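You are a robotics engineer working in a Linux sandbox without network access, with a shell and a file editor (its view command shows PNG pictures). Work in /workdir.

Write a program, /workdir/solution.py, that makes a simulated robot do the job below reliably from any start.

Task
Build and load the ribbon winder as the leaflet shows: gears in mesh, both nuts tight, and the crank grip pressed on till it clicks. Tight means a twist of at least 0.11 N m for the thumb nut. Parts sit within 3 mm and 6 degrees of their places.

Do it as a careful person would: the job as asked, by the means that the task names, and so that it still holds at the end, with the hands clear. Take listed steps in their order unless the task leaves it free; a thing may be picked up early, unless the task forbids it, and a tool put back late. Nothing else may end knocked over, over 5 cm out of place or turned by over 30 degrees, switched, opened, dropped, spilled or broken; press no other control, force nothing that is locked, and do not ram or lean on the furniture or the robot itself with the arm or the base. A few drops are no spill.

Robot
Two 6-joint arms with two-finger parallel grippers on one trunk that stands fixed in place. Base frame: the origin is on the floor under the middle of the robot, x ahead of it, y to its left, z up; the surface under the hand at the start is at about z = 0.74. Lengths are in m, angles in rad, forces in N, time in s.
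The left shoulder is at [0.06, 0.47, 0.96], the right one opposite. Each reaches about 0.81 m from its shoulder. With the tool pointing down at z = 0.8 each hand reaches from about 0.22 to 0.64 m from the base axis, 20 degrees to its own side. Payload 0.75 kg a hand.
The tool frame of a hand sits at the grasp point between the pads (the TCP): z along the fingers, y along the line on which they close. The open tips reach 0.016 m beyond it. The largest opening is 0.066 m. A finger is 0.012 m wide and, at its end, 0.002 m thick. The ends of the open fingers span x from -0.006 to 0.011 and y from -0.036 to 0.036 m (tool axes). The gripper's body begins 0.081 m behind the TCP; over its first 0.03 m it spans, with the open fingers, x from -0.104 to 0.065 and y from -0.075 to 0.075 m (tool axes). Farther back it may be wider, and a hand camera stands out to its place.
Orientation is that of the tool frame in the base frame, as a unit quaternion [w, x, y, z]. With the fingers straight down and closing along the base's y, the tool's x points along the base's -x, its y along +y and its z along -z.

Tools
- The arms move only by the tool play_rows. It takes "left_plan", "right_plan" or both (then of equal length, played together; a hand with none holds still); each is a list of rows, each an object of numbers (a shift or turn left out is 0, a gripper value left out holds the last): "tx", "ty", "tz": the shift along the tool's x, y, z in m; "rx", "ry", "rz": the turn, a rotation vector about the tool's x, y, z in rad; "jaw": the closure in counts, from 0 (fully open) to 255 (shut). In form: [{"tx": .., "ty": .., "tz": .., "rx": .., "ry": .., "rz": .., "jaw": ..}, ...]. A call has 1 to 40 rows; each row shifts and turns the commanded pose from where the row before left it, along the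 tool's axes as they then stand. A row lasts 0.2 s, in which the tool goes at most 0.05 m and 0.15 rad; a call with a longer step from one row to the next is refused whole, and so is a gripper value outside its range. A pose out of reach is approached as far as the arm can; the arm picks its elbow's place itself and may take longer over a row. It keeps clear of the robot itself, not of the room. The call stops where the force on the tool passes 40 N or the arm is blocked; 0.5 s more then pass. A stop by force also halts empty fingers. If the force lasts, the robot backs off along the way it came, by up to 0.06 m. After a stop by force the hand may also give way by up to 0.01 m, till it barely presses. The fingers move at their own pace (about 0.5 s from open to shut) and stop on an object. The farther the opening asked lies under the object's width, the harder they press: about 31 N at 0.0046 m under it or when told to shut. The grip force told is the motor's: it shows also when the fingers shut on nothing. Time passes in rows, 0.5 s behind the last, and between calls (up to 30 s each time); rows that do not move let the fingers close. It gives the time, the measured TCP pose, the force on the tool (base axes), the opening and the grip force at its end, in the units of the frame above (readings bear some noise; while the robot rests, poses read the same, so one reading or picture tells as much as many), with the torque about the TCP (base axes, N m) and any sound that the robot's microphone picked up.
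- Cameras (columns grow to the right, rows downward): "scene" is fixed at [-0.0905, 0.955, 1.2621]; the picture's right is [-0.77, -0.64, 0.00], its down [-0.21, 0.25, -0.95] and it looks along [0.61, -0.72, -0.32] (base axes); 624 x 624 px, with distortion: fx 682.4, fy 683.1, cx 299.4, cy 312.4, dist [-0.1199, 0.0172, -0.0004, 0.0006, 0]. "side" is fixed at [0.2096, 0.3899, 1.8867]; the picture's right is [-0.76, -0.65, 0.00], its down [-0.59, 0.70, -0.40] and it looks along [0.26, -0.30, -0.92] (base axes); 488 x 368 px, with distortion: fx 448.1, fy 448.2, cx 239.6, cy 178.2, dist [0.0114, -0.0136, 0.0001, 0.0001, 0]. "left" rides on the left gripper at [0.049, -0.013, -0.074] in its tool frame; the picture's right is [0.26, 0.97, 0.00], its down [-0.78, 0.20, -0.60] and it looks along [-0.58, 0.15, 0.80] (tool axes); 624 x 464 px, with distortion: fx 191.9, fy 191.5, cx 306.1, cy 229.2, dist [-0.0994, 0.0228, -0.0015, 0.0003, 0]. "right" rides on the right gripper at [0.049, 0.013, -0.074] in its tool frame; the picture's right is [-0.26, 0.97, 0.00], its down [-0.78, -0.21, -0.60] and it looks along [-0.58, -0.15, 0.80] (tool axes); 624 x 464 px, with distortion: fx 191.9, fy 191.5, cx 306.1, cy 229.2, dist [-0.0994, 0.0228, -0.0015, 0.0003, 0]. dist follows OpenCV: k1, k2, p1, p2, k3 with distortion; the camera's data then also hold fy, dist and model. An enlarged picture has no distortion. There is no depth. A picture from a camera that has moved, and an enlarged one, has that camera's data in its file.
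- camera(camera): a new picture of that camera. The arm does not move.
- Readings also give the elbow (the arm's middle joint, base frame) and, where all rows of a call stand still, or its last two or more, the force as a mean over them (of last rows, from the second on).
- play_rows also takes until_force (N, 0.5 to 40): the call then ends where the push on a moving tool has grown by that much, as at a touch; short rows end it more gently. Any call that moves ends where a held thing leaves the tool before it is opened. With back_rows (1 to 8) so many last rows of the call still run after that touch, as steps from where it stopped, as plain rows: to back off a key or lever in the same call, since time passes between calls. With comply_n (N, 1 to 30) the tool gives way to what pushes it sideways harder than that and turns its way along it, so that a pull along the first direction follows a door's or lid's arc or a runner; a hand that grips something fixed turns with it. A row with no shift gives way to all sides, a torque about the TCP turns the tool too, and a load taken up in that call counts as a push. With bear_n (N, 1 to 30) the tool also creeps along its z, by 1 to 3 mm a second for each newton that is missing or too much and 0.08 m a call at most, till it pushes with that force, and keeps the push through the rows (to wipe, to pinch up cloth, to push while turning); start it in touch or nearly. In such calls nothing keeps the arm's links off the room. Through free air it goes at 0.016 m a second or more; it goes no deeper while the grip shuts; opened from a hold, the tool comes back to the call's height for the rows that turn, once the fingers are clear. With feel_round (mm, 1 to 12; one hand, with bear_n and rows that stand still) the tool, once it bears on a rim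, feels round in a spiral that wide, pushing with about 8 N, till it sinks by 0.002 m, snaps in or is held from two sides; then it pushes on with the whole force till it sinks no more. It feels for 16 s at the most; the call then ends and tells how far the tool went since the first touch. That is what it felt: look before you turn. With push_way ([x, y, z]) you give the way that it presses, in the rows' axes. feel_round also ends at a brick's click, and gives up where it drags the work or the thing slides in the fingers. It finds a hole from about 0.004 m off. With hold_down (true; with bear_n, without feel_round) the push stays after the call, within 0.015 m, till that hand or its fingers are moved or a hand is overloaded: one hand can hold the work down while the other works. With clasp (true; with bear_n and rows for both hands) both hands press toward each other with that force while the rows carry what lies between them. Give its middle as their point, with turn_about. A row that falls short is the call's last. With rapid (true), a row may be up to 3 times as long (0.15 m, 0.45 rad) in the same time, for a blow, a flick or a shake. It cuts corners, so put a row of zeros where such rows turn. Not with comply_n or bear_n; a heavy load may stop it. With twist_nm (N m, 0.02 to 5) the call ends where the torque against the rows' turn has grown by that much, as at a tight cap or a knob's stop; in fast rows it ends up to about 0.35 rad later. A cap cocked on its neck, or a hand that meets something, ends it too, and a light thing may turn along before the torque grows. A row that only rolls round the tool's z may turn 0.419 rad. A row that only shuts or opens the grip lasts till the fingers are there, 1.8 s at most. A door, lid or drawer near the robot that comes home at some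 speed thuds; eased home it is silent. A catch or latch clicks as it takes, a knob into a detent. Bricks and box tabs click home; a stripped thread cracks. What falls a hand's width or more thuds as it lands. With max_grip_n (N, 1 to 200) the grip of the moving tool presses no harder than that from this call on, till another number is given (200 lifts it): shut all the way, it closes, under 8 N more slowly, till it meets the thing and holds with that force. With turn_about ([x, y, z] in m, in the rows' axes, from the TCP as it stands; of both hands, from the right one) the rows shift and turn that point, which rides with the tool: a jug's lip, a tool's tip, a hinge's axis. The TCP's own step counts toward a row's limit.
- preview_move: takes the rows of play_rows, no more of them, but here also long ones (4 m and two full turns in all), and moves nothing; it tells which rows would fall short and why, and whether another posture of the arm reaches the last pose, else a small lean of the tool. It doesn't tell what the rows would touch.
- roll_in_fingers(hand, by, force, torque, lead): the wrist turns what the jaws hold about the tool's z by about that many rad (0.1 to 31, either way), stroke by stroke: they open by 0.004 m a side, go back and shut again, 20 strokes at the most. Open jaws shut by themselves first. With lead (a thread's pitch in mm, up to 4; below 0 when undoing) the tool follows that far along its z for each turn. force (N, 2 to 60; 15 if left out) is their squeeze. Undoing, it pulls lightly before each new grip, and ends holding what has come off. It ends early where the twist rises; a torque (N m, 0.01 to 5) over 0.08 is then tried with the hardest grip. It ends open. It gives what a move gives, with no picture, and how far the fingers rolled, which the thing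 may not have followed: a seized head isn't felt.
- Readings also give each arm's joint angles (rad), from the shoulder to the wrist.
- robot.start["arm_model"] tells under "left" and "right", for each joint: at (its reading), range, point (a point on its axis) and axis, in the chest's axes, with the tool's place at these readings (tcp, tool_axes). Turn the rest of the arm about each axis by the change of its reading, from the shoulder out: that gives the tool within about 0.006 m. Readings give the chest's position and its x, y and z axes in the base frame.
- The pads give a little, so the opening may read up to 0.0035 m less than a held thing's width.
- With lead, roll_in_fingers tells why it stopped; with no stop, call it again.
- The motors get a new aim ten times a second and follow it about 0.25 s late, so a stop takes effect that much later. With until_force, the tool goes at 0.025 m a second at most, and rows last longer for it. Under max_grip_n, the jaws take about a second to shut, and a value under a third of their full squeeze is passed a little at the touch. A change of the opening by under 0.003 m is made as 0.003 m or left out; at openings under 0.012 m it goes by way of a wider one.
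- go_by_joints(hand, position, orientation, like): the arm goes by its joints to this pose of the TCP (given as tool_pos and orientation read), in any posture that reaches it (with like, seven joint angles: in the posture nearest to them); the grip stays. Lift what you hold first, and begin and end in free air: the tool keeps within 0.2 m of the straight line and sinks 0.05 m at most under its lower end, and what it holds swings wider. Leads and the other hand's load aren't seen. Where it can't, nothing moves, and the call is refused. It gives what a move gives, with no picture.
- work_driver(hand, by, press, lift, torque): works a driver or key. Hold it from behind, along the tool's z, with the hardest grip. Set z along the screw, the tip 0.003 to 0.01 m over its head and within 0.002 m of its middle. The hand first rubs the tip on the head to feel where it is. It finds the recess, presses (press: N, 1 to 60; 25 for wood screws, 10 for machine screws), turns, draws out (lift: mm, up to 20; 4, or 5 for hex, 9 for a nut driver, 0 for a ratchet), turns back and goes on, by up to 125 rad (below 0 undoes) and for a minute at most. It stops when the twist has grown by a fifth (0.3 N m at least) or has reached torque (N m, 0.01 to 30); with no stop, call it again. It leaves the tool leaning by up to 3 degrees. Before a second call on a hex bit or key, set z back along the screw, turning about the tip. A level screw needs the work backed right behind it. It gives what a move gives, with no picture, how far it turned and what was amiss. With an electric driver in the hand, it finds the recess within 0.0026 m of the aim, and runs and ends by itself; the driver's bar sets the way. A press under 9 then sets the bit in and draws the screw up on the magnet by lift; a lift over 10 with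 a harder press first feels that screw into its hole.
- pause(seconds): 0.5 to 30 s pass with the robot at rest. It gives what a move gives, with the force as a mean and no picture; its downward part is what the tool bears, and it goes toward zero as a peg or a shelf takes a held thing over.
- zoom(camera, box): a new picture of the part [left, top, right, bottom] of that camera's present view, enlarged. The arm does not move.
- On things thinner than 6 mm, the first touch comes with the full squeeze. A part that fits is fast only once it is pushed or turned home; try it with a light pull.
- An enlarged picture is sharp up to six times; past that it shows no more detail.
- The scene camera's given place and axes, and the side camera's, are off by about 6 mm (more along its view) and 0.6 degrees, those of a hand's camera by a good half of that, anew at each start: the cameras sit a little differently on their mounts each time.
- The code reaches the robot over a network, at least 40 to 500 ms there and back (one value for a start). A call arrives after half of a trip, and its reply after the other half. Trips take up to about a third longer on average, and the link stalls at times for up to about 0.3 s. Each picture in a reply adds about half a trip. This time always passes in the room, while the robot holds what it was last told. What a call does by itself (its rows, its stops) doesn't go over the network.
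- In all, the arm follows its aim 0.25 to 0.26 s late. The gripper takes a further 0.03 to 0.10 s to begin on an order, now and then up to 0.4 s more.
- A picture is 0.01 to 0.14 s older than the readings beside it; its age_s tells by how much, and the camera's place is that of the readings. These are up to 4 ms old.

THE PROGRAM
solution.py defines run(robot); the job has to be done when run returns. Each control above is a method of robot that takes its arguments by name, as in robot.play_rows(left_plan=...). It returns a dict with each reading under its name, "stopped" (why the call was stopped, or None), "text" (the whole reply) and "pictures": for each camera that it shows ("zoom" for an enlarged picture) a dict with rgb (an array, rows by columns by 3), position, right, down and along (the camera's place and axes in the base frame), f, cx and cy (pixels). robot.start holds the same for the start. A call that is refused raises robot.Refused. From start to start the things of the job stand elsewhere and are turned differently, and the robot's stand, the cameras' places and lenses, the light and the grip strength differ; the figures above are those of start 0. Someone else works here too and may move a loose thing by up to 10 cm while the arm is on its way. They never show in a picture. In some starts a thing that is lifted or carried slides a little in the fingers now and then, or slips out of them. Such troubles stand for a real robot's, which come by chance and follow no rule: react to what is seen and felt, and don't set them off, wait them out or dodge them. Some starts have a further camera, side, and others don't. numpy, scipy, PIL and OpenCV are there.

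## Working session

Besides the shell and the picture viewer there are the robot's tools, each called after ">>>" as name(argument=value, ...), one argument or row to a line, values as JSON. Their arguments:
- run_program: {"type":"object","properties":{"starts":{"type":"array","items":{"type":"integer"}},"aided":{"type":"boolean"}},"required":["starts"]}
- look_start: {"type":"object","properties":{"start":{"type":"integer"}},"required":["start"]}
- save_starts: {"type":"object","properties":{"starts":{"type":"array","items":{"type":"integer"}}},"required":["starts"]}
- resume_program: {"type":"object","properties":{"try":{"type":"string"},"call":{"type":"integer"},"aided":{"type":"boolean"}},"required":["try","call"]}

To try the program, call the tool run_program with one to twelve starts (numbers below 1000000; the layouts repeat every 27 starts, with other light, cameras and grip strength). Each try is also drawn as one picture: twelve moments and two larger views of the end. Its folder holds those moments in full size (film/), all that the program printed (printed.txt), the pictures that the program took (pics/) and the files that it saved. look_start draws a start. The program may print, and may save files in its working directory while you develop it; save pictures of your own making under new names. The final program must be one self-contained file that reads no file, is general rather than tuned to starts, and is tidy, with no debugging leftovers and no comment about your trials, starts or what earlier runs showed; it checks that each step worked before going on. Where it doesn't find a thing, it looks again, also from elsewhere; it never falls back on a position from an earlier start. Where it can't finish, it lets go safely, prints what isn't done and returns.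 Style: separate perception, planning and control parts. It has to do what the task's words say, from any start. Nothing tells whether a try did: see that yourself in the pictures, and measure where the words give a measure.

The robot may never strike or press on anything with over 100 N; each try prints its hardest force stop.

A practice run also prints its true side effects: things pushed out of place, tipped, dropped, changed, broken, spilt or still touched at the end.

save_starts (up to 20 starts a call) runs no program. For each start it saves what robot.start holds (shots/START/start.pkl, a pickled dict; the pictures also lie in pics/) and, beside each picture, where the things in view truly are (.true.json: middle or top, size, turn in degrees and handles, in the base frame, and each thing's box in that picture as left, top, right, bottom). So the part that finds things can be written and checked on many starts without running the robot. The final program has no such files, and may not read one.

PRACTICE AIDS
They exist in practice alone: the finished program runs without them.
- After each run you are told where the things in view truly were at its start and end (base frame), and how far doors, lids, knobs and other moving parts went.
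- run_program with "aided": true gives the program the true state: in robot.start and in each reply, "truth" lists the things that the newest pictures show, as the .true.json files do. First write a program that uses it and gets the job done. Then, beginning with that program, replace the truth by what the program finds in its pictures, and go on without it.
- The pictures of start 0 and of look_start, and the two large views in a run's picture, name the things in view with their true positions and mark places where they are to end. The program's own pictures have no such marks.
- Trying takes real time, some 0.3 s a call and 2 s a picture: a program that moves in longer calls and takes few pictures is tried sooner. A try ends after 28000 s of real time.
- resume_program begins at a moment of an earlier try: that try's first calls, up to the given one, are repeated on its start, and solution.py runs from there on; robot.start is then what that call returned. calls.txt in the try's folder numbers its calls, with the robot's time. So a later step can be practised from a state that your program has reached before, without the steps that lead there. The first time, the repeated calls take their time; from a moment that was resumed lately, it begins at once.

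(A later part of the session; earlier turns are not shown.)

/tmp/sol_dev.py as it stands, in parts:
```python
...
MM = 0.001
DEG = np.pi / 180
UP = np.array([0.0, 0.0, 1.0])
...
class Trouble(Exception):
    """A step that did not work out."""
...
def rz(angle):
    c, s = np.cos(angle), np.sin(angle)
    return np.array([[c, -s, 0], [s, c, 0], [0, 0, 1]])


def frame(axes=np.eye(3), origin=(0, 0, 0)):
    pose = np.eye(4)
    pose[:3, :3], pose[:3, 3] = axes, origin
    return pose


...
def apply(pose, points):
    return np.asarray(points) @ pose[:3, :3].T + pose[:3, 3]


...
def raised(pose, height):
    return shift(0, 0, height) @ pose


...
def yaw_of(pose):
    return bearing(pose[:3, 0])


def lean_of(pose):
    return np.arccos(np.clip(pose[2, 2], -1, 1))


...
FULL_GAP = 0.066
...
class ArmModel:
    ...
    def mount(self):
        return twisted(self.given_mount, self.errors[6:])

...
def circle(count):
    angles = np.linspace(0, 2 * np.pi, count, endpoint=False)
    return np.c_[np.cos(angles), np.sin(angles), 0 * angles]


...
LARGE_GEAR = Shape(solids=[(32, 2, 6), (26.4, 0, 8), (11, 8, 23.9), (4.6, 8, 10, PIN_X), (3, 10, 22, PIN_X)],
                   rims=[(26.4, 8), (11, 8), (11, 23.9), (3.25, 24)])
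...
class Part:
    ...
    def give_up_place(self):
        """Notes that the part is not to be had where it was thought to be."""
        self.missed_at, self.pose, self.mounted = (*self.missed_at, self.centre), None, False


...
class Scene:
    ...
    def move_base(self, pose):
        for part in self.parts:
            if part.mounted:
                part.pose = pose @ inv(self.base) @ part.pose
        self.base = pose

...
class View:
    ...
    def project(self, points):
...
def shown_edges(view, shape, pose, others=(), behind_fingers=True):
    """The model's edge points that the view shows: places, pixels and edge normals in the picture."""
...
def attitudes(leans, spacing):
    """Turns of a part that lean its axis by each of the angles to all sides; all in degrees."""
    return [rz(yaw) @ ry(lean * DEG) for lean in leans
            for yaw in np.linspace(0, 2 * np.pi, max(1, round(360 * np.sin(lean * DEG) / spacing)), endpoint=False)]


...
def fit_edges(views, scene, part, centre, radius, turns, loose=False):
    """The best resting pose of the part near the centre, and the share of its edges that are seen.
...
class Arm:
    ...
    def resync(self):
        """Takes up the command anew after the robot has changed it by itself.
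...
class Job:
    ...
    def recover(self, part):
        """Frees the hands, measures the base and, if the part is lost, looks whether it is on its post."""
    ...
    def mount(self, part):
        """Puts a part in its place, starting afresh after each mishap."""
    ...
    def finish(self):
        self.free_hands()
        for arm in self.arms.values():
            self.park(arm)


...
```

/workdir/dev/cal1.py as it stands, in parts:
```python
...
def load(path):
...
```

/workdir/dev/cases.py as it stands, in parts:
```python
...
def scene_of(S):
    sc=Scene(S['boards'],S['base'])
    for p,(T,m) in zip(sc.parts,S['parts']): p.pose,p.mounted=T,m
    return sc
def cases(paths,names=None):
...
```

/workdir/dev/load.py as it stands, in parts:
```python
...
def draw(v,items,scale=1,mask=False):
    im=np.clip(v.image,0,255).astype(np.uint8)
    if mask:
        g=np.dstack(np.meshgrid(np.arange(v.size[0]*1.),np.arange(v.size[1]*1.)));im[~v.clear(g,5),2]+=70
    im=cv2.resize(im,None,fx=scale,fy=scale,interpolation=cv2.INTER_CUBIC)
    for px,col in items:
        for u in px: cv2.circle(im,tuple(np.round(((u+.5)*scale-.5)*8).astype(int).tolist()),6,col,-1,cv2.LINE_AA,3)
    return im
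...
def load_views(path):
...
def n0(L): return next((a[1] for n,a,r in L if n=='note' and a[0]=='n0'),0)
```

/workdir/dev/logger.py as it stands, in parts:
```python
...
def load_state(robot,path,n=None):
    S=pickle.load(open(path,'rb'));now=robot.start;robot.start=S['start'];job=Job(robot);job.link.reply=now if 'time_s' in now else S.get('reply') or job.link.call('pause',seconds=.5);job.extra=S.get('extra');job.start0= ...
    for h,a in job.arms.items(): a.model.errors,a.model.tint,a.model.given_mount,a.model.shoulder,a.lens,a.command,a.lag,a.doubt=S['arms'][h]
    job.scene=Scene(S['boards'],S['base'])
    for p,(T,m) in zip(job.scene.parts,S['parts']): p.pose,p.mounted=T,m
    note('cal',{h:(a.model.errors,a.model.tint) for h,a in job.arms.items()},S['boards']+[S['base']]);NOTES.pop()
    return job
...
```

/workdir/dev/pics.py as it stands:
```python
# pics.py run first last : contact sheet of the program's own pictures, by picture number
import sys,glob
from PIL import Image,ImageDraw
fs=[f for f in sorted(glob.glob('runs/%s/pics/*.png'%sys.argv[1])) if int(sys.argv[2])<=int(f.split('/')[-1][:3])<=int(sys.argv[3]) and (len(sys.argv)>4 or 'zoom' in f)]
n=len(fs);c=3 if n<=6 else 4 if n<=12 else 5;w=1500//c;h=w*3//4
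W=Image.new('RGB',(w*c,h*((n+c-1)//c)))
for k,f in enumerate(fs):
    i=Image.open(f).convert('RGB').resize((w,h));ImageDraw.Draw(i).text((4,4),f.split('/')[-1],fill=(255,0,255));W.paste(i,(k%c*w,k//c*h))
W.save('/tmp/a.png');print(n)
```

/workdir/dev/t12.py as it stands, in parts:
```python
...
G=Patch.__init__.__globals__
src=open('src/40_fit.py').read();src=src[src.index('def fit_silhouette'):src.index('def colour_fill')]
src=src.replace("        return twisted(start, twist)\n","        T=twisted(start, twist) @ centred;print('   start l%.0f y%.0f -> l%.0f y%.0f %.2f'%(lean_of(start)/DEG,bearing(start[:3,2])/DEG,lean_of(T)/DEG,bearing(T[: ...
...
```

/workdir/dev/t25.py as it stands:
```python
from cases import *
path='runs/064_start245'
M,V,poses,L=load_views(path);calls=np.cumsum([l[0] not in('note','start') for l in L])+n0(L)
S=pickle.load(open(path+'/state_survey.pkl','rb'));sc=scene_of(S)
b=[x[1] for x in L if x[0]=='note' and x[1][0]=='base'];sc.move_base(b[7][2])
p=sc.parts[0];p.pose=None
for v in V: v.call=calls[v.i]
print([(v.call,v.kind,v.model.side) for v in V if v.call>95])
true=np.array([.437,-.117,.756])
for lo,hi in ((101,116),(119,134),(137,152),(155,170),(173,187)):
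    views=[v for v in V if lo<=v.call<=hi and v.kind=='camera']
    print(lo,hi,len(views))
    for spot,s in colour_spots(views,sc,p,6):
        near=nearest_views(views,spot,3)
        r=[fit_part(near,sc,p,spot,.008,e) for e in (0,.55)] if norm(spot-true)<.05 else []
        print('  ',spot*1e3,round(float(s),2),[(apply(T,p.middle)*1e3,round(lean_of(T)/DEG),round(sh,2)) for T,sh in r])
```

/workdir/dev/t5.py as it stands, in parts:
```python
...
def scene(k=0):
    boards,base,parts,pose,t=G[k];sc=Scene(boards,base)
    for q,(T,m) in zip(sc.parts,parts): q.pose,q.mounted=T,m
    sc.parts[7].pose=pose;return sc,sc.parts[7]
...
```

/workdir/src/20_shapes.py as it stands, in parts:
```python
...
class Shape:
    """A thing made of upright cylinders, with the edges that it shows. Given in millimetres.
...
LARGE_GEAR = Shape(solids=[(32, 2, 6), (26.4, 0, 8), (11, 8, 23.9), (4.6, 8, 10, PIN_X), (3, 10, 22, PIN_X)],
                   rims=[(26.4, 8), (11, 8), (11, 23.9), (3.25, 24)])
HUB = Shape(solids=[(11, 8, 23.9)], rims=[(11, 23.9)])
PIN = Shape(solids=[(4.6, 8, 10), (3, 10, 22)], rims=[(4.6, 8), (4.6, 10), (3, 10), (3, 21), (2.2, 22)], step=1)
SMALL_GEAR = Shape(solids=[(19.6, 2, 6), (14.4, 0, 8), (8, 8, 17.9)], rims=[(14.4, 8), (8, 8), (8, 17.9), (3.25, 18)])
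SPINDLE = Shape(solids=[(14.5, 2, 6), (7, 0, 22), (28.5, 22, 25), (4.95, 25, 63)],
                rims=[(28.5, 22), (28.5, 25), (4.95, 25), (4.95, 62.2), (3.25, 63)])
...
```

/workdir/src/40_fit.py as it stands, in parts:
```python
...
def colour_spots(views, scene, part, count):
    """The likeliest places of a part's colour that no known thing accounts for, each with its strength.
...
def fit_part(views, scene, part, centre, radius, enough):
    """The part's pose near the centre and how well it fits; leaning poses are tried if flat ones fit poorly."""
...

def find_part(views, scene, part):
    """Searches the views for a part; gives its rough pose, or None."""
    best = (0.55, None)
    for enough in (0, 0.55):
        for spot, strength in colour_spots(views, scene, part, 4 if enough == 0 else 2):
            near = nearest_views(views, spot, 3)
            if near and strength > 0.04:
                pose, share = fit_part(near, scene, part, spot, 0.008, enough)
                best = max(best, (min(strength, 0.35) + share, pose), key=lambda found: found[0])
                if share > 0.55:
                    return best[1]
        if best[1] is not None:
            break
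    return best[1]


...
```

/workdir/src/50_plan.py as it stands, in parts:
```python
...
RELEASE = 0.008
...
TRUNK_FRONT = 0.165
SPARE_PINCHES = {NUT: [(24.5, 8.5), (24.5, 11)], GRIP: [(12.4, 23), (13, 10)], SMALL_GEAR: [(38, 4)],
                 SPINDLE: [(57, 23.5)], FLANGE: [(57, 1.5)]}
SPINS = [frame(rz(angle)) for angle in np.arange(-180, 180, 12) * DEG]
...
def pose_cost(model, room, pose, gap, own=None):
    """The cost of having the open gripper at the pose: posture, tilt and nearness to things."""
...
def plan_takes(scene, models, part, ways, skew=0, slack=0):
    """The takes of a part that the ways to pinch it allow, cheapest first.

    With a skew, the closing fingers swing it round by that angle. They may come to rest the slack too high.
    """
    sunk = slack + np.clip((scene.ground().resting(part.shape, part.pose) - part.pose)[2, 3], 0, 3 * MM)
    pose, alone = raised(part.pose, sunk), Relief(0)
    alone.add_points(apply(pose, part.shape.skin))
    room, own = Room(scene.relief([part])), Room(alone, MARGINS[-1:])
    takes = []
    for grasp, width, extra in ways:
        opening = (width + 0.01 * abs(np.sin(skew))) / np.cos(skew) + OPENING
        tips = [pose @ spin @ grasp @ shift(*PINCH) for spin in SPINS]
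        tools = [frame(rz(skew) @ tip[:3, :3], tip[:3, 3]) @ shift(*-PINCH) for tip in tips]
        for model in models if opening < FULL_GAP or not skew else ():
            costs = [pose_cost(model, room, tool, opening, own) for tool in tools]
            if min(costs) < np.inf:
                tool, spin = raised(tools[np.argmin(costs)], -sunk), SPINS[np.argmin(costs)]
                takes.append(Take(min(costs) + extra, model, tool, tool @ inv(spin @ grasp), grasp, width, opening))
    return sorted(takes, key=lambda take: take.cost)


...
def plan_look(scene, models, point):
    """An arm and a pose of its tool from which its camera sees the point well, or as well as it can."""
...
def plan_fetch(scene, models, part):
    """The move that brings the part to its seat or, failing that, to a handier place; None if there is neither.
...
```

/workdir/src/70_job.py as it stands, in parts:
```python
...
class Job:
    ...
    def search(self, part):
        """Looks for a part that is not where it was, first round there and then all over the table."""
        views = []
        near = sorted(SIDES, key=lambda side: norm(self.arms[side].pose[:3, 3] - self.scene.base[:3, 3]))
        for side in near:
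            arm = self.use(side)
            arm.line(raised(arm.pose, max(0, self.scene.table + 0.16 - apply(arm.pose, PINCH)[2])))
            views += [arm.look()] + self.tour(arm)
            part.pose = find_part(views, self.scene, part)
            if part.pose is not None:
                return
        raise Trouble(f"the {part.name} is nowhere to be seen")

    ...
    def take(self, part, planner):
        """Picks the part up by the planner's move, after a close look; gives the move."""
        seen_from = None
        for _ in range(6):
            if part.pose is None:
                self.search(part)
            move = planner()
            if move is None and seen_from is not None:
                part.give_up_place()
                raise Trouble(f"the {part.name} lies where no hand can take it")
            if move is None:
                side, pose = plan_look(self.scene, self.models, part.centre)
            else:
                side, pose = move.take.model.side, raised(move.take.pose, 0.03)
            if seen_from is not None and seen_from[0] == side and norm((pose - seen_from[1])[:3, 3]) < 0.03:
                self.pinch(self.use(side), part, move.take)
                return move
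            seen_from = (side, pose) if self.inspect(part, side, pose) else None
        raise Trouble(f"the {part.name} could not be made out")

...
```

View /tmp/a.png

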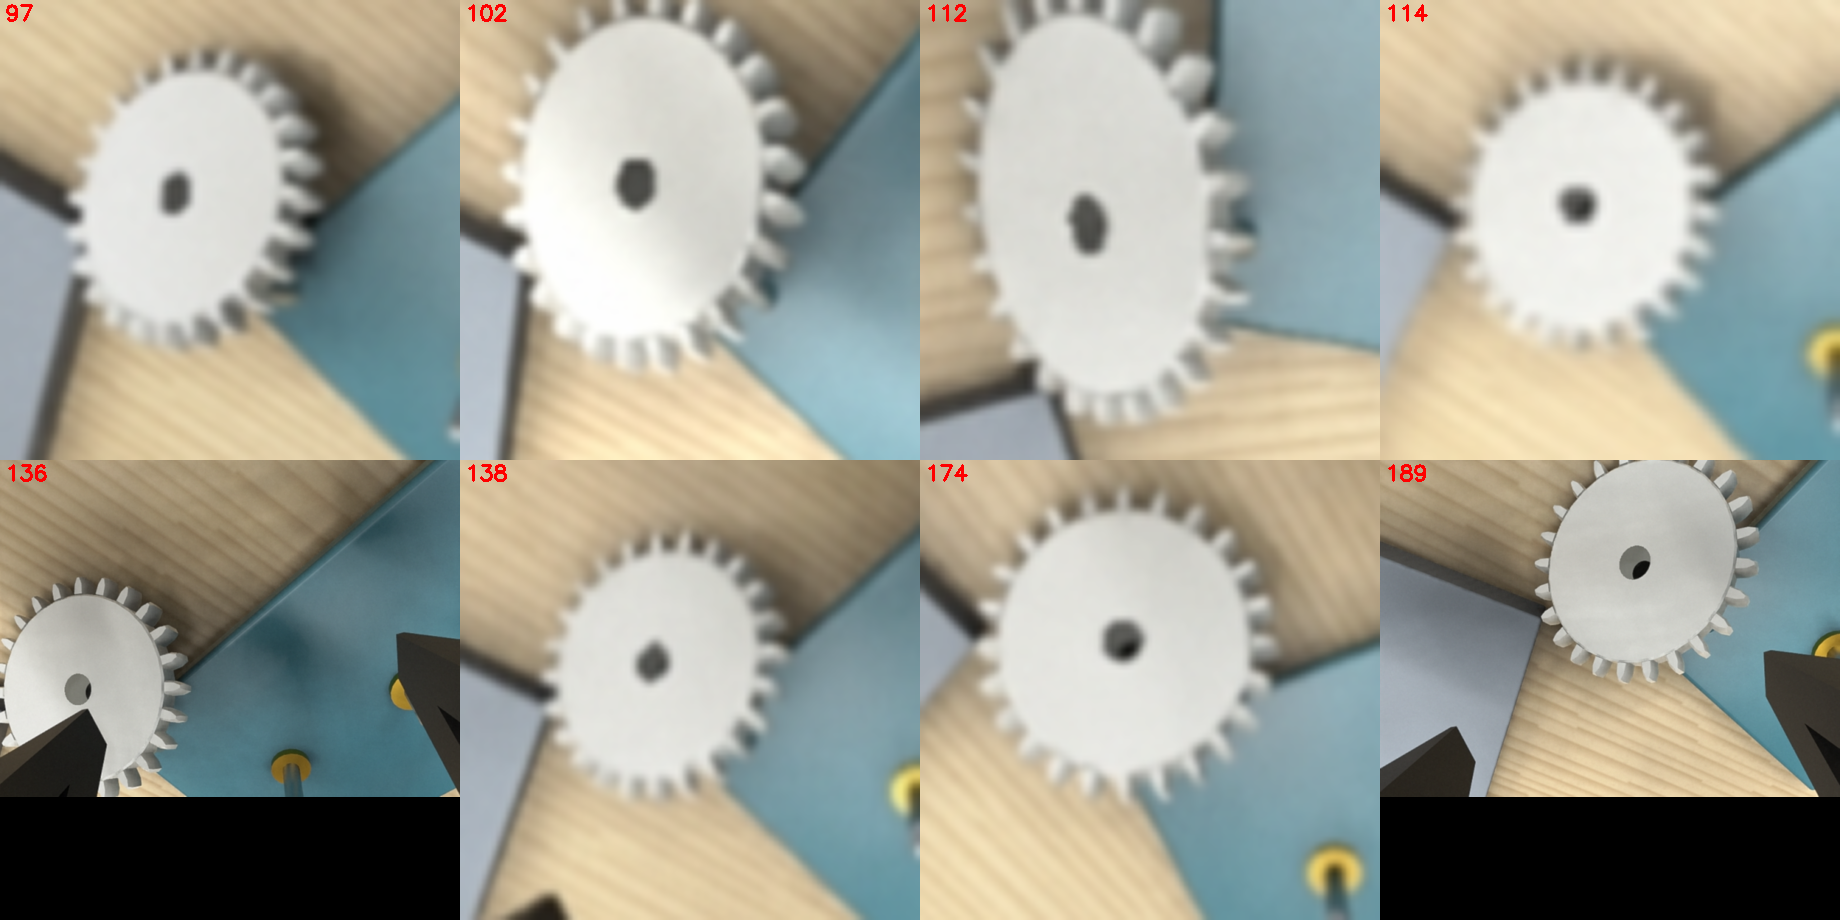

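```bash
cd /workdir; cp -r src /tmp/src_064; cp -r src /workdir/dev/src_064
python - <<'EOF'
import re
f='src/20_shapes.py';s=open(f).read()
s=s.replace("""                   rims=[(26.4, 8), (11, 8), (11, 23.9), (3.25, 24)])""","""                   rims=[(26.4, 8), (11, 8), (11, 23.9), (3.25, 24), (26.4, 0), (3.25, 0)])""")
s=s.replace("""SMALL_GEAR = Shape(solids=[(19.6, 2, 6), (14.4, 0, 8), (8, 8, 17.9)], rims=[(14.4, 8), (8, 8), (8, 17.9), (3.25, 18)])""","""SMALL_GEAR = Shape(solids=[(19.6, 2, 6), (14.4, 0, 8), (8, 8, 17.9)],
                   rims=[(14.4, 8), (8, 8), (8, 17.9), (3.25, 18), (14.4, 0), (3.25, 0)])""")
open(f,'w').write(s)
EOF
time python dev/t25.py | grep -v '\[\]$'
cat > dev/t27.py <<'EOF'
from cases import *
for path,call,v,sc,p,a,t in cases(sorted(glob.glob('runs/06[24]_*'))[int(sys.argv[1])::2],['gear']):
    if p.shape is SPINDLE: continue
    c=apply(a[3],p.middle)
    T,s=fit_edges([v],sc,p,c,.009,attitudes([0],1))
    T2,s2=fit_edges([v],sc,p,c,.012,attitudes([110,130,155,180],28),loose=True)
    print(path,call,p.name,'logged %.2f l%.0f'%(a[2],lean_of(a[3])/DEG),'flat %.2f'%s,'flip %.2f l%.0f'%(s2,lean_of(T2)/DEG),(apply(T2,p.middle)-c)*1e3,flush=True)
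EOF
(python dev/t27.py 0 > /tmp/o0 2>&1 &  sleep 3; python dev/t27.py 1 > /tmp/o1 2>&1; wait); cat /tmp/o0 /tmp/o1
```

```text
[(np.int64(97), 'camera', 'right'), (np.int64(100), 'zoom', 'right'), (np.int64(102), 'camera', 'right'), (np.int64(104), 'camera', 'right'), (np.int64(106), 'camera', 'right'), (np.int64(108), 'camera', 'right'), (np.int64(110), 'camera', 'right'), (np.int64(112), 'camera', 'right'), (np.int64(114), 'camera', 'right'), (np.int64(118), 'zoom', 'left'), (np.int64(120), 'camera', 'left'), (np.int64(122), 'camera', 'left'), (np.int64(124), 'camera', 'left'), (np.int64(126), 'camera', 'left'), (np.int64(128), 'camera', 'left'), (np.int64(130), 'camera', 'left'), (np.int64(132), 'camera', 'left'), (np.int64(136), 'zoom', 'right'), (np.int64(138), 'camera', 'right'), (np.int64(140), 'camera', 'right'), (np.int64(142), 'camera', 'right'), (np.int64(144), 'camera', 'right'), (np.int64(146), 'camera', 'right'), (np.int64(148), 'camera', 'right'), (np.int64(150), 'camera', 'right'), (np.int64(154), 'zoom', 'left'), (np.int64(156), 'camera', 'left'), (np.int64(158), 'camera', 'left'), (np.int64(160), 'camera', 'left'), (np.int64(162), 'camera', 'left'), (np.int64(164), 'camera', 'left'), (np.int64(166), 'camera', 'left'), (np.int64(168), 'camera', 'left'), (np.int64(172), 'zoom', 'right'), (np.int64(174), 'camera', 'right'), (np.int64(176), 'camera', 'right'), (np.int64(178), 'camera', 'right'), (np.int64(180), 'camera', 'right'), (np.int64(182), 'camera', 'right'), (np.int64(184), 'camera', 'right'), (np.int64(186), 'camera', 'right'), (np.int64(189), 'zoom', 'right'), (np.int64(191), 'camera', 'right'), (np.int64(193), 'camera', 'right'), (np.int64(195), 'camera', 'right'), (np.int64(197), 'camera', 'right'), (np.int64(199), 'camera', 'right'), (np.int64(201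), 'camera', 'right'), (np.int64(203), 'camera', 'right'), (np.int64(205), 'camera', 'right'), (np.int64(207), 'camera', 'right'), (np.int64(209), 'camera', 'right'), (np.int64(211), 'camera', 'right'), (np.int64(213), 'camera', 'right'), (np.int64(215), 'camera', 'right')]
101 116 7
   [ 443.   -125.    746.13] 0.36 [(array([ 440.67, -117.34,  760.01]), 0, np.float64(0.15)), (array([ 435.18, -122.42,  753.75]), 149, np.float64(0.5))]
119 134 7
   [ 443.   -161.    746.13] 0.49 [(array([ 446.87, -153.65,  762.06]), 0, np.float64(0.16)), (array([ 458.8 , -129.87,  753.98]), 25, np.float64(0.36))]
137 152 7
   [ 443.   -125.    746.13] 0.38 [(array([ 439.57, -122.39,  760.19]), 0, np.float64(0.17)), (array([ 436.67, -120.8 ,  754.02]), 144, np.float64(0.64))]
155 170 7
   [ 440.   -158.    746.13] 0.45 [(array([ 447.38, -154.46,  762.62]), 0, np.float64(0.17)), (array([ 443.28, -132.88,  760.34]), 109, np.float64(0.34))]
173 187 7
   [ 440.   -125.    746.13] 0.41 [(array([ 442.98, -119.58,  759.19]), 0, np.float64(0.14)), (array([ 436.42, -122.29,  752.96]), 144, np.float64(0.65))]
062_start227 69 large gear logged 0.57 l0 flat 0.57 flip 0.34 l179 [-7.78 -7.83 -3.71]
062_start227 100 small gear logged 0.73 l0 flat 0.74 flip 0.67 l179 [-0.22 -0.01 -9.62]
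062_start229 52 large gear logged 0.59 l0 flat 0.60 flip 0.37 l178 [-9.21 -0.73 -4.25]
062_start229 83 small gear logged 0.81 l0 flat 0.81 flip 0.72 l180 [-0.22 -0.   -9.56]
062_start231 68 large gear logged 0.61 l0 flat 0.60 flip 0.36 l170 [-1.96  2.18 -6.88]
062_start231 102 small gear logged 0.78 l0 flat 0.78 flip 0.69 l137 [ 5.03 -0.23 -7.64]
062_start233 70 large gear logged 0.62 l1 flat 0.55 flip 0.39 l159 [-9.31 -3.28 -2.87]
062_start233 96 small gear logged 0.77 l0 flat 0.77 flip 0.47 l109 [2.24 8.51 2.53]
062_start235 56 large gear logged 0.57 l0 flat 0.59 flip 0.44 l170 [-5.16 -2.79 -5.78]
062_start235 93 small gear logged 0.75 l0 flat 0.75 flip 0.45 l126 [-4.03  3.96  7.97]
062_start237 69 large gear logged 0.26 l117 flat 0.09 flip 0.22 l156 [ -3.72 -16.72 -10.08]
062_start237 86 large gear logged 0.58 l0 flat 0.60 flip 0.44 l169 [-4.98  2.5  -6.56]
062_start237 117 small gear logged 0.78 l0 flat 0.78 flip 0.68 l179 [-0.35 -0.02 -9.23]
064_start239 83 large gear logged 0.57 l0 flat 0.57 flip 0.39 l179 [-8.85 -6.69 -4.11]
064_start239 111 small gear logged 0.76 l0 flat 0.76 flip 0.71 l179 [-0.32 -0.02 -9.52]
064_start241 58 large gear logged 0.63 l0 flat 0.62 flip 0.39 l167 [-3.94 -2.33 -8.64]
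064_start241 87 small gear logged 0.75 l0 flat 0.75 flip 0.69 l179 [-0.29 -0.01 -9.56]
064_start245 78 large gear logged 0.61 l0 flat 0.61 flip 0.32 l177 [-11.87  -1.92  -2.89]
064_start245 118 large gear logged 0.23 l69 flat 0.10 flip 0.14 l133 [14.93 10.69 -1.02]
064_start245 136 large gear logged 0.29 l113 flat 0.14 flip 0.24 l111 [ -6.87 -12.1   -2.39]
064_start245 154 large gear logged 0.29 l90 flat 0.00 flip 0.14 l127 [13.92 -9.62 -7.92]
064_start245 172 large gear logged 0.39 l131 flat 0.17 flip 0.21 l155 [ 8.5  -6.11 -6.63]
064_start245 189 large gear logged 0.32 l70 flat 0.17 flip 0.20 l157 [ 14.01  12.5  -10.13]
064_start253 94 large gear logged 0.51 l0 flat 0.51 flip 0.36 l151 [-4.91 -6.69 -2.46]
064_start253 146 small gear logged 0.69 l0 flat 0.68 flip 0.47 l124 [-4.36  3.67  7.45]
064_start255 71 large gear logged 0.60 l0 flat 0.59 flip 0.32 l179 [-10.62  -0.4   -4.96]
064_start255 100 small gear logged 0.75 l0 flat 0.75 flip 0.67 l139 [ 4.56 -0.16 -7.43]
064_start263 70 large gear logged 0.57 l0 flat 0.59 flip 0.32 l164 [-8.5  -4.94 -2.75]
064_start263 103 large gear logged 0.57 l0 flat 0.57 flip 0.40 l171 [-8.6  -1.65 -2.59]
064_start263 132 small gear logged 0.75 l0 flat 0.75 flip 0.68 l140 [ 4.47  0.3  -7.4 ]
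062_start228 76 large gear logged 0.12 l110 flat 0.03 flip 0.06 l130 [15.   -5.24 -4.09]
062_start228 93 large gear logged 0.63 l0 flat 0.63 flip 0.35 l155 [-2.39  4.85  8.1 ]
062_start228 123 small gear logged 0.74 l0 flat 0.74 flip 0.68 l140 [ 4.54 -0.49 -7.55]
062_start230 91 large gear logged 0.61 l0 flat 0.62 flip 0.45 l167 [-3.27 -3.49 -7.69]
062_start230 126 small gear logged 0.80 l0 flat 0.80 flip 0.69 l139 [ 4.61 -0.34 -7.23]
062_start230 181 small gear logged 0.77 l4 flat 0.30 flip 0.53 l123 [1.42 0.06 5.18]
062_start232 58 large gear logged 0.58 l0 flat 0.57 flip 0.33 l164 [-9.88 -5.13 -1.91]
062_start232 84 small gear logged 0.70 l0 flat 0.70 flip 0.68 l179 [-0.31  0.01 -9.66]
062_start234 56 large gear logged 0.59 l0 flat 0.58 flip 0.32 l128 [0.39 0.08 6.96]
062_start234 88 small gear logged 0.75 l0 flat 0.75 flip 0.68 l140 [ 4.51  0.49 -7.4 ]
062_start236 74 large gear logged 0.62 l0 flat 0.58 flip 0.34 l156 [-8.7  -1.17 -4.21]
062_start236 105 small gear logged 0.76 l1 flat 0.75 flip 0.71 l179 [-0.13  0.03 -9.84]
062_start238 66 large gear logged 0.56 l0 flat 0.53 flip 0.33 l176 [-5.19 -7.6  -6.66]
062_start238 93 small gear logged 0.74 l0 flat 0.74 flip 0.68 l179 [-0.49 -0.1  -8.97]
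064_start240 85 large gear logged 0.54 l0 flat 0.55 flip 0.32 l163 [-6.71 -2.   -7.43]
064_start240 115 small gear logged 0.73 l0 flat 0.73 flip 0.70 l135 [ 4.84  0.59 -6.86]
064_start242 57 large gear logged 0.55 l0 flat 0.52 flip 0.37 l112 [-3.75 -4.65  4.38]
064_start242 87 small gear logged 0.79 l0 flat 0.79 flip 0.70 l137 [ 4.72  0.55 -7.22]
064_start247 60 large gear logged 0.62 l0 flat 0.61 flip 0.35 l178 [-7.91 -6.81 -5.21]
064_start247 92 small gear logged 0.79 l0 flat 0.79 flip 0.72 l137 [ 4.73  0.76 -7.19]
064_start254 53 large gear logged 0.54 l0 flat 0.52 flip 0.39 l179 [-6.89 -7.81 -4.4 ]
064_start254 84 small gear logged 0.69 l0 flat 0.69 flip 0.69 l178 [-0.49  0.09 -9.09]
064_start256 54 large gear logged 0.61 l0 flat 0.60 flip 0.39 l118 [-0.02 -2.74  0.38]
064_start256 83 small gear logged 0.80 l0 flat 0.80 flip 0.71 l179 [-0.25  0.03 -9.53]
064_start264 82 large gear logged 0.58 l0 flat 0.58 flip 0.38 l172 [-3.66 -1.55 -8.46]
064_start264 108 small gear logged 0.72 l0 flat 0.71 flip 0.43 l171 [-7.55  1.04  1.74]
real	0m32.810s
user	0m32.375s
sys	0m0.593s
```

```bash
cd /workdir; cat src/60_control.py; cat dev/mkrest.sh dev/build.sh; sed -n 88,100p runs/064_start245/calls.txt | cut -c1-160
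```

```text
# ======================================================================================
# Control
# ======================================================================================

ROW_SHIFT, ROW_TURN = 0.048, 0.145
LEAD_LIMIT = np.array([0.2, 0.2, 0.2, 0.07, 0.07, 0.04])
JOINT_STIFFNESS = np.array([140, 250, 220, 200, 400, 200])
JOINT_DRAG = np.array([0.003, 0.02, 0.005, 0.004, 0.005, 0.005])


class Link:
    """The robot, with its newest readings."""

    def __init__(self, robot):
        self.robot, self.reply = robot, robot.start
        self.heard = ""

    def call(self, name, **arguments):
        try:
            reply = getattr(self.robot, name)(**arguments)
        except self.robot.Refused as refusal:
            raise Trouble(f"{name} was refused: {refusal}") from None
        if "time_s" in reply:
            self.reply = reply
            self.heard += str(reply.get("heard", ""))
        return reply


class Arm:
    """Moves one arm to true poses.

    Each joint trails its command by a sag and, against its motion, by a drag. Both are added to the
    command, and both are learnt from where the joint comes to rest.
    """

    def __init__(self, link, side):
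        self.link, self.side = link, side
        self.model = ArmModel(side, link.reply)
        self.lens = link.reply["pictures"][side]
        self.command, self.synced = self.model.read_pose(link.reply), False
        self.lag = np.c_[np.zeros(6), JOINT_DRAG]
        self.doubt = np.array([np.diag([drag, 0.3 * drag]) ** 2 for drag in JOINT_DRAG])

    @property
    def pose(self):
        return self.model.true_pose(self.link.reply)

    @property
    def joints(self):
        return self.model.inverse(self.model.read_pose(self.link.reply)) + self.model.offsets

    @property
    def gap(self):
        return self.link.reply[self.side + "_finger_gap"]

    @property
    def force(self):
        return np.array(self.link.reply[self.side + "_wrist_force"])

    @property
    def twist(self):
        """The torque against a roll in the tightening sense."""
        return -np.array(self.link.reply[self.side + "_ft_torque"]) @ self.pose[:3, 2]

    def send(self, rows, **options):
        """Plays the rows; gives the reason if they were stopped."""
        for first in range(0, len(rows), 40):
            reply = self.link.call("play_rows", **{self.side + "_plan": rows[first:first + 40]}, **options)
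            stopped = reply["stopped"] or ("the pose was out of reach" if "out of reach" in reply["text"] else None)
            if stopped:
                self.resync()
                return stopped
        return None

    def play(self, commands):
        """Sends commanded poses as rows; gives the reason if they were stopped."""
        rows = []
        for target in commands:
            start, whole = self.command, twist_between(self.command, target)
            count = int(max(norm(whole[:3]) / ROW_TURN, norm(whole[3:]) / ROW_SHIFT)) + 1
            for share in np.arange(1, count + 1) / count:
                pose = between(start, target, share)
                step = inv(self.command) @ pose
                values = np.r_[step[:3, 3], rotvec(step[:3, :3])].tolist()
                rows.append(dict(zip(("tx", "ty", "tz", "rx", "ry", "rz"), values)))
                self.command = pose
        return self.send(rows)

    def resync(self):
        """Takes up the command anew after the robot has changed it by itself.

        Till the first time, the sag also stands for the unknown command that the arm began with.
        """
        self.lag[:, 0] *= self.synced
        self.command, self.synced = self.model.read_pose(self.link.reply), True
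        self.doubt[:, 0, 0] += JOINT_DRAG ** 2

    def at_rest(self, q):
        """The command that holds the joints at these true angles."""
        return q - self.model.offsets + self.lag[:, 0]

    def follow(self, path, free=True):
        """Follows true joint angles. In free air the arm learns from where it ends."""
        start = self.joints
        steps = np.diff(np.vstack([start, *path]), axis=0)
        way, commands = np.zeros(6), []
        for q, step in zip(path, steps):
            way = np.where(abs(step) > 5e-5, np.sign(step), way)
            commands.append(self.at_rest(q) + self.lag[:, 1] * way)
        commands += [commands[-1], commands[-1] - self.lag[:, 1] * way]
        stopped = self.play([self.model.forward(q) for q in commands])
        if stopped:
            raise Trouble(f"the {self.side} arm stopped: {stopped}")
        if free:
            self.learn(start, path[-1], way)

    def learn(self, start, aim, way):
        """Updates each joint's sag and drag from how far it missed its aim."""
        travel = norm(aim[:3] - start[:3]) + 0.3 * norm(aim[3:] - start[3:])
        for joint, (miss, moved) in enumerate(zip(aim - self.joints, self.joints - start)):
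            drag, doubt = JOINT_DRAG[joint], self.doubt[joint]
            doubt += np.diag([0.05 + travel, 0.02 + 0.2 * travel]) ** 2 * drag ** 2 / 4
            if abs(moved) > 0.001 or abs(miss) > 0.001:
                row = np.array([1, way[joint]])
                gain = doubt @ row / (row @ doubt @ row + 0.002 ** 2)
                self.lag[joint] += gain * miss
                self.lag[joint, 1] = np.clip(self.lag[joint, 1], 0.3 * drag, 2 * drag)
                doubt -= np.outer(gain, row @ doubt)

    def line(self, pose, step=0.015, free=True):
        """Goes straight to the pose, so far in each row."""
        self.follow(straight_path(self.model, self.pose, pose, step), free)

    def swing(self, pose):
        self.follow(swing_path(self.model, self.pose, pose))

    def settle(self, pose, point=PINCH, within=0.7 * MM, tries=4):
        """Corrects till the point of the tool stands where the pose has it, most closely sideways."""
        for _ in range(tries):
            miss = apply(pose, point) - apply(self.pose, point)
            if norm(miss * [1, 1, 0.3]) < within:
                return
            self.line(pose, 0.005)

    def lower(self, pose, give):
        """Goes down to the pose, aiming up to so much deeper where it lags; gives how far above it it ends."""
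        extra = 0
        while True:
            self.line(raised(pose, -extra), 0.004, free=False)
            left = (apply(self.pose, PINCH) - apply(pose, PINCH))[2]
            if left < 0.8 * MM or extra >= give:
                return left
            extra = min(give, extra + max(left, 2 * MM))

    def haul(self, way):
        """Pulls what the fingers hold along the poses, aiming further ahead the more the tool lags.

        It ends early before the wrist gets straight.
        """
        legs = itertools.pairwise([self.pose, *way])
        poses = [between(start, end, share) for start, end in legs for share in np.linspace(0, 1, 20)]
        places, lead = np.array([pose[:2, 3] for pose in poses]), np.zeros(6)
        lengths = np.r_[0, np.cumsum(norm(np.diff(places, axis=0)))]
        for _ in range(40):
            done = lengths[norm(places - self.pose[:2, 3]).argmin()]
            if done > lengths[-1] - 0.005:
                break
            aim = poses[np.searchsorted(lengths, min(done + 0.02, lengths[-1]))]
            command = twisted(self.model.forward(self.at_rest(joints_toward(self.model, aim))), lead)
            if self.joints[4] < 0.25 or joints_toward(self.model, command)[4] < 0.15:
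                break
            stopped = self.play([between(self.command, command, share) for share in (0.25, 0.5, 0.75, 1)])
            lead = np.clip(lead + 0.5 * twist_between(self.pose, aim), -LEAD_LIMIT, LEAD_LIMIT)
            if stopped or self.gap < 2 * MM:
                break
        self.line(self.pose, free=False)

    def unwind(self, pose):
        """Goes up and to the pose in the usual posture, if the wrist is bent the wrong way."""
        if self.model.read_joints(self.link.reply)[4] < 0:
            self.play([raised(self.command, 0.08)])
            x, y, z, w = Rotation.from_matrix(pose[:3, :3]).as_quat().tolist()
            self.link.call("go_by_joints", hand=self.side, position=pose[:3, 3].tolist(), orientation=[w, x, y, z],
                           like=np.insert(joints_for(self.model, pose) * self.model.signs, 2, 0).tolist())
            self.resync()

    def feel(self):
        """Bears lightly on a rim and feels round for the hole."""
        if not self.send([{}] * 2, bear_n=1.5, feel_round=5, push_way=(-UP @ self.pose[:3, :3]).tolist()):
            self.resync()

    def wiggle(self, pose, point, turn):
        """Aims at the pose while circling round it and turning to and fro about an upright line through the point."""
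        q = joints_toward(self.model, pose)
        aim = self.model.forward(self.at_rest(q) + self.lag[:, 1] * np.sign(q - self.joints))
        self.play([shift(*3.5 * MM * way) @ swivelled(aim, point, turn * way[1]) for way in circle(12)] + [aim])
        self.line(pose, free=False)

    def bear(self, pose, force, sway=0.0):
        """Pushes straight down from the pose with about that force, spirals out by the sway and back, and stays."""
        q = joints_toward(self.model, pose)
        effort = -force * self.model.screws(q, apply(pose, PINCH))[5]
        level = self.at_rest(q)
        bearing_down = level + effort / JOINT_STIFFNESS + self.lag[:, 1] * np.tanh(effort) * (0, 1, 0, 0, 0, 0)
        rise = [self.model.forward(level + (bearing_down - level) * share) for share in (0.4, 0.7, 1)]
        spiral = np.tile(circle(8), (3, 1)) * sway * np.sin(np.linspace(0.3, np.pi, 24))[:, None]
        stopped = self.play(rise + [shift(*way) @ rise[-1] for way in spiral if sway])
        note("press", force, twist_between(pose, self.pose), self.force, self.link.heard)
        if stopped:
            raise Trouble(f"the {self.side} arm stopped: {stopped}")

    def roll(self, angle, step=0.41, **options):
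        """Rolls the tool about its own axis; gives the reason if it was stopped."""
        count = int(abs(angle) / step) + 1
        self.command = self.command @ frame(rz(angle))
        return self.send([{"rz": float(angle / count)}] * count, **options)

    def jaws(self, gap, squeeze=FULL_SQUEEZE):
        """Opens the fingers to the gap; at zero they shut on what is between them."""
        self.send([{"jaw": round(255 * (1 - float(np.clip(gap / FULL_GAP, 0, 1))))}], max_grip_n=squeeze)

    def look(self):
        return View(self.link.call("camera", camera=self.side)["pictures"][self.side], self.model, self.link.reply)

    def zoom(self, box):
        reply = self.link.call("zoom", camera=self.side, box=[int(side) for side in box])
        return View(reply["pictures"]["zoom"], self.model, self.link.reply)

    def zoom_on(self, points):
        """An enlarged picture that takes in all the points."""
        whole = View(self.lens, self.model, self.link.reply)
        pixels = np.clip(whole.project(points), 0, whole.size)
        half = np.clip(np.ptp(pixels, axis=0) / whole.size, 1 / 6, 1).max() * whole.size / 2
        middle = np.clip((pixels.min(0) + pixels.max(0)) / 2, half, whole.size - half)
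        return self.zoom(np.r_[middle - half, middle + half])
cd /workdir; (cat src/*.py dev/logger.py; echo "STATE,FIRST,LAST='/workdir/runs/$1.pkl',$2,$3"; cat dev/rest.py) > solution.py; python -m py_compile solution.py && rm -rf __pycache__
cd /workdir; cat src/*.py dev/logger.py dev/$1.py > solution.py; python -m py_compile solution.py && rm -rf __pycache__
88 164.1 s play_rows
89 166.0 s play_rows
90 169.4 s play_rows
91 169.6 s zoom
92 170.0 s camera
93 173.1 s play_rows
94 174.0 s play_rows
95 176.6 s play_rows
96 178.9 s play_rows
97 178.9 s camera
98 180.7 s play_rows
99 182.7 s play_rows
100 182.8 s zoom
```

```bash
cd /workdir; python - <<'EOF'
def sub(f,a,b):
    s=open(f).read();assert s.count(a)==1,(f,a);open(f,'w').write(s.replace(a,b))
sub('src/40_fit.py','''def find_part(views, scene, part):
    """Searches the views for a part; gives its rough pose, or None."""
    best = (0.55, None)
    for enough in (0, 0.55):
        for spot, strength in colour_spots(views, scene, part, 4 if enough == 0 else 2):
''','''def find_part(views, scene, part, sure=0.55):
    """Searches the views for a part; gives its rough pose, or None.

    Leaning poses are tried unless the colour and the edges of a flat one add up to more than sure.
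    """
    best = (0.55, None)
    for enough in (0, 0.55):
        for spot, strength in colour_spots(views, scene, part, 4):
''')
sub('src/40_fit.py','''        if best[1] is not None:
            break
    return best[1]''','''        if best[0] > sure:
            break
    return best[1]''')
sub('src/70_job.py','part.pose = find_part(views, self.scene, part)','part.pose = find_part(views, self.scene, part, sure=0.7)')
sub('src/70_job.py','''            if move is None and seen_from is not None:
                part.give_up_place()
                raise Trouble(f"the {part.name} lies where no hand can take it")
            if move is None:
                side, pose = plan_look(self.scene, self.models, part.centre)
            else:
                side, pose = move.take.model.side, raised(move.take.pose, 0.03)
''','''            try:
                if move is not None:
                    side, pose = move.take.model.side, raised(move.take.pose, 0.03)
                elif seen_from is None:
                    side, pose = plan_look(self.scene, self.models, part.centre)
                else:
                    raise Trouble(f"the {part.name} lies where no hand can take it")
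            except Trouble:
                part.give_up_place()
                raise
''')
sub('src/50_plan.py','''SMALL_GEAR: [(38, 4)],
                 SPINDLE''','''SMALL_GEAR: [(38, 4)],
                 LARGE_GEAR: [(63, 4)], SPINDLE''')
sub('src/50_plan.py','''            costs = [pose_cost(model, room, tool, opening, own) for tool in tools]
''','''            costs = [pose_cost(model, room, tool, opening, own if width + RELEASE < FULL_GAP else None)
                     for tool in tools]
''')
EOF
cat > dev/t28.py <<'EOF'
from cases import *
path='runs/064_start245'
M,V,poses,L=load_views(path);calls=np.cumsum([l[0] not in('note','start') for l in L])+n0(L)
S=pickle.load(open(path+'/state_survey.pkl','rb'));sc=scene_of(S)
b=[x[1] for x in L if x[0]=='note' and x[1][0]=='base'];sc.move_base(b[7][2])
p=sc.parts[0];p.pose=None
for v in V: v.call=calls[v.i]
views=[v for v in V if 101<=v.call<=116 and v.kind=='camera']
t=time.time();p.pose=find_part(views,sc,p,.7);print(p.centre,lean_of(p.pose)/DEG,time.time()-t)
v=[v for v in V if v.call==189][0]
T,s=fit_part([v],sc,p,p.centre,.009,.6);p.pose=T;print(p.centre*1e3,lean_of(T)/DEG,s,yaw_of(T)/DEG,T[:3,2])
cv2.imwrite('/tmp/a.png',draw(v,[(shown_edges(v,p.shape,T)[1],(255,0,0)),(v.project(apply(T,circle(60)*.032+4*MM*UP)),(0,0,255))],2)[...,::-1])
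t=time.time();mv=plan_fetch(sc,list(M.values()),p);print(time.time()-t)
if mv: print(mv.cost,mv.staging,mv.take.model.side,mv.take.width,mv.take.pose,lean_of(mv.goal)/DEG,mv.goal[:3,3],mv.put,sep='\n')
EOF
python dev/t28.py
```

```text
[ 0.44 -0.12  0.75] 149.39928756317676 21.895927906036377
[ 435.5  -122.5   755.95] 141.9534352908849 0.6474543953335585 123.1298738727922 [ 0.29  0.55 -0.79]
1.375511884689331
4.810847104721412
True
right
0.063
[[-0.38 -0.92 -0.08  0.44]
 [-0.85  0.38 -0.37 -0.12]
 [ 0.38 -0.07 -0.92  0.77]
 [ 0.    0.    0.    1.  ]]
65.0
[ 0.41 -0.16  0.76]
[[ 0.38 -0.76 -0.54  0.41]
 [-0.43 -0.65  0.62 -0.17]
 [-0.82  0.   -0.57  0.78]
 [ 0.    0.    0.    1.  ]]
```

View /tmp/a.png

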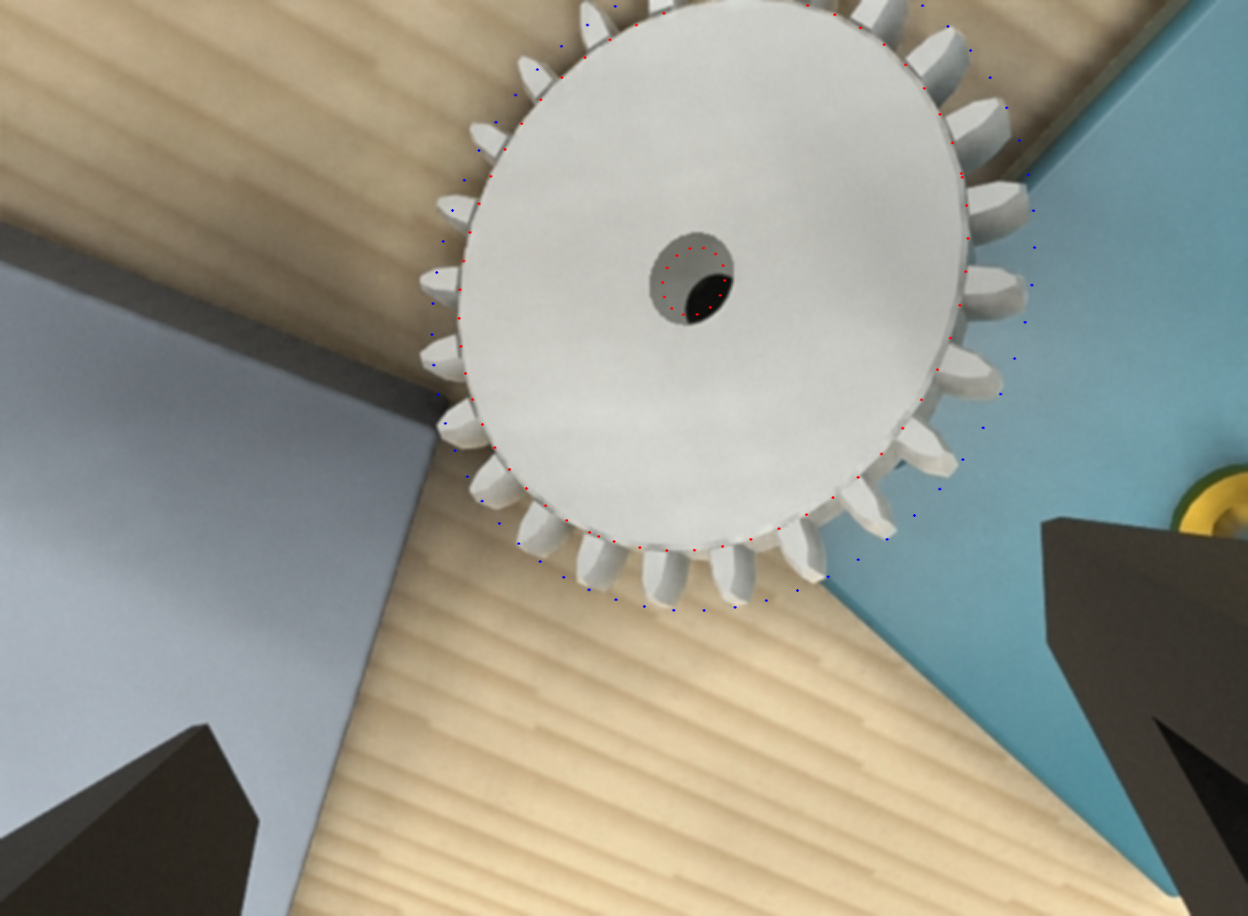

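```bash
cd /workdir; sed -i 's/(26.4, 0), (3.25, 0)\]/(26.4, 0), (4.4, 0)]/; s/(14.4, 0), (3.25, 0)\]/(14.4, 0), (4.4, 0)]/' src/20_shapes.py
cat > dev/e25.py <<'EOF'

@guarded
def run(robot):
    job=load_state(robot,'/workdir/runs/064_start245/state_survey.pkl',93)
    job.arms['right'].resync()
    job.scene.move_base(frame(rz(-15*DEG),(0.3597,-0.0337,0.7387)))
    p=job.scene.parts[0];p.pose=None
    job.recover(p);job.mount(p);job.finish()
EOF
sh dev/build.sh e25
```

```text
(no output)
```

>>> resume_program(
  try="064_start245",
  call=93,
)

```text
start 245: the program ran to its end; ended at 355 s after 85 calls; force stops 0; side effects: none; picture: runs/065_start245/film.png
truly, at the start (base frame, m): winder base middle [0.622, 0.029, 0.783], turned -21.0 degrees; large gear middle [0.665, -0.246, 0.766], turned 9.0 degrees; small gear middle [0.551, -0.308, 0.763], turned 156.0 degrees; geared spindle middle [0.67, 0.24, 0.785], turned -90.0 degrees; empty core middle [0.58, 0.264, 0.766], turned -107.0 degrees; top flange middle [0.626, 0.34, 0.76], turned -21.0 degrees; supply roll middle [0.545, 0.345, 0.766], turned -90.0 degrees; thumb nut middle [0.537, -0.41, 0.747], turned 39.0 degrees; thumb nut middle [0.571, -0.249, 0.76], turned -61.0 degrees; crank grip middle [0.689, -0.101, 0.754], turned 97.0 degrees; shipping label middle [0.465, -0.7, 0.815], turned -90.0 degrees; hair clip box middle [0.36, -0.655, 0.756], turned -90.0 degrees; satin petal box middle [0.26, -0.655, 0.755], turned -91.0 degrees; label feeder middle [0.491, -0.7, 0.777], turned -90.0 degrees; brown carton left wall middle [0.37, -0.89, 0.748], turned to 2.0 degrees (shut 90.0, open 0.0); brown carton left bottom flap middle [0.285, -0.89, 0.748], turned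 to 0.0 degrees (shut 90.0, open 0.0)
truly, at the end (base frame, m): winder base middle [0.36, -0.029, 0.783], turned -14.0 degrees; large gear middle [0.43, -0.047, 0.765], turned 0.0 degrees; small gear middle [0.551, -0.308, 0.763], turned 156.0 degrees; geared spindle middle [0.67, 0.24, 0.785], turned -90.0 degrees; empty core middle [0.58, 0.264, 0.766], turned -107.0 degrees; top flange middle [0.626, 0.34, 0.76], turned -21.0 degrees; supply roll middle [0.545, 0.345, 0.766], turned -90.0 degrees; thumb nut middle [0.537, -0.41, 0.747], turned 39.0 degrees; thumb nut middle [0.571, -0.249, 0.76], turned -61.0 degrees; crank grip middle [0.689, -0.101, 0.754], turned 96.0 degrees; satin petal box middle [0.26, -0.655, 0.755], turned -91.0 degrees; hair clip box middle [0.36, -0.655, 0.756], turned -90.0 degrees; shipping label middle [0.465, -0.7, 0.815], turned -90.0 degrees; label feeder middle [0.491, -0.7, 0.777], turned -90.0 degrees; spool board middle [0.605, 0.29, 0.747], turned -90.0 degrees
truly, parts that move: brown carton left wall turns from 90 (shut) to 0 (open) degrees: 2 at the start, 2 to 2 on the way, 2 at the end; brown carton left bottom flap turns from 90 (shut) to 0 (open) degrees: 0 at the start, 0 to 0 on the way, 0 at the end
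large gear, attempt 1: the large gear was missed
```

```bash
cd /workdir; cut -c1-190 runs/065_start245/notes.txt; python dev/pics.py runs/065_start245 115 175 2>&1 | tail -2
```

```text
34 base 0.72 <359.5 -34.7 738.7 y-15 l0.2>
37 base 0.77 <359.5 -34.3 737.9 y-15 l0.4> (-0.3 0.2 -0.3|-0.1 0.4 -0.7)
37 check large gear 0.08 <429.7 -53.3 778.8 y-145 l0.3> <0.4 -0.1 27.7 y-130 l0.2>
54 examine large gear 0.76 <414.9 -120.3 765.9 y21 l141.7>
57 take large gear (-0.1 0.0 -0.3|-0.9 -0.4 -0.9) 0.063 0.079 <425.1 -119.1 772.5 y-168 l157.4>
60 gap 0.0542
60 trouble the large gear was missed
64 base 0.74 <359.8 -34.7 738.7 y-15 l0.3>
67 examine large gear 0.71 <429.5 -126.9 765.1 y33 l142.1>
70 take large gear (-0.1 -0.2 -0.1|0.1 0.1 -0.8) 0.063 0.079 <427.5 -114.5 769.3 y-84 l142.7>
72 gap 0.0632
75 held large gear 0.73 <406.7 -161.8 779.5 y10 l49.1>
85 examine large gear 0.62 <413.8 -160.5 737.9 y-35 l0.2>
90 take large gear (0.0 0.1 0.4|-0.4 -0.6 0.2) 0.022 0.038 <417.2 -159.7 769.4 y-167 l179.8>
92 gap 0.0205
95 held large gear 0.58 <429.1 -56.9 834.0 y-4 l1.2>
96 base 0.88 <359.6 -34.7 738.9 y-15 l0.3> (-0.2 0.2 0.1|-0.1 -0.0 0.2)
98 held large gear 0.59 <430.1 -52.6 792.1 y-3 l0.3>
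98 base 0.79 <359.8 -34.0 738.2 y-15 l0.3> (-0.1 0.1 -0.1|0.2 0.7 -0.7)
103 offer [0.5 0.7 4.2]
105 entry -6.33 [-6.9 -7.6 -0.8]
106 slide [-0.6 -0.7 17.2] [2.5 4.0 -1.9]
107 slide [-0.7 -0.9 10.8] [-10.0 -10.7 -0.7]
108 slide [-0.6 -0.8 2.1] [-7.3 -9.0 -0.9]
109 slide [-0.5 -0.8 0.7] [-4.7 -6.3 -0.6]
112 base 0.87 <359.4 -34.1 737.9 y-15 l0.3> (0.0 0.0 0.0|-0.4 -0.1 -0.3)
112 check large gear 0.56 <429.6 -52.8 750.9 y3 l0.5> <0.3 0.2 -0.1 y18 l0.5>
    ~~~~~~~~~~~~~~~~^^^^^^^^^^^^^^^^
ValueError: cannot write empty image
```

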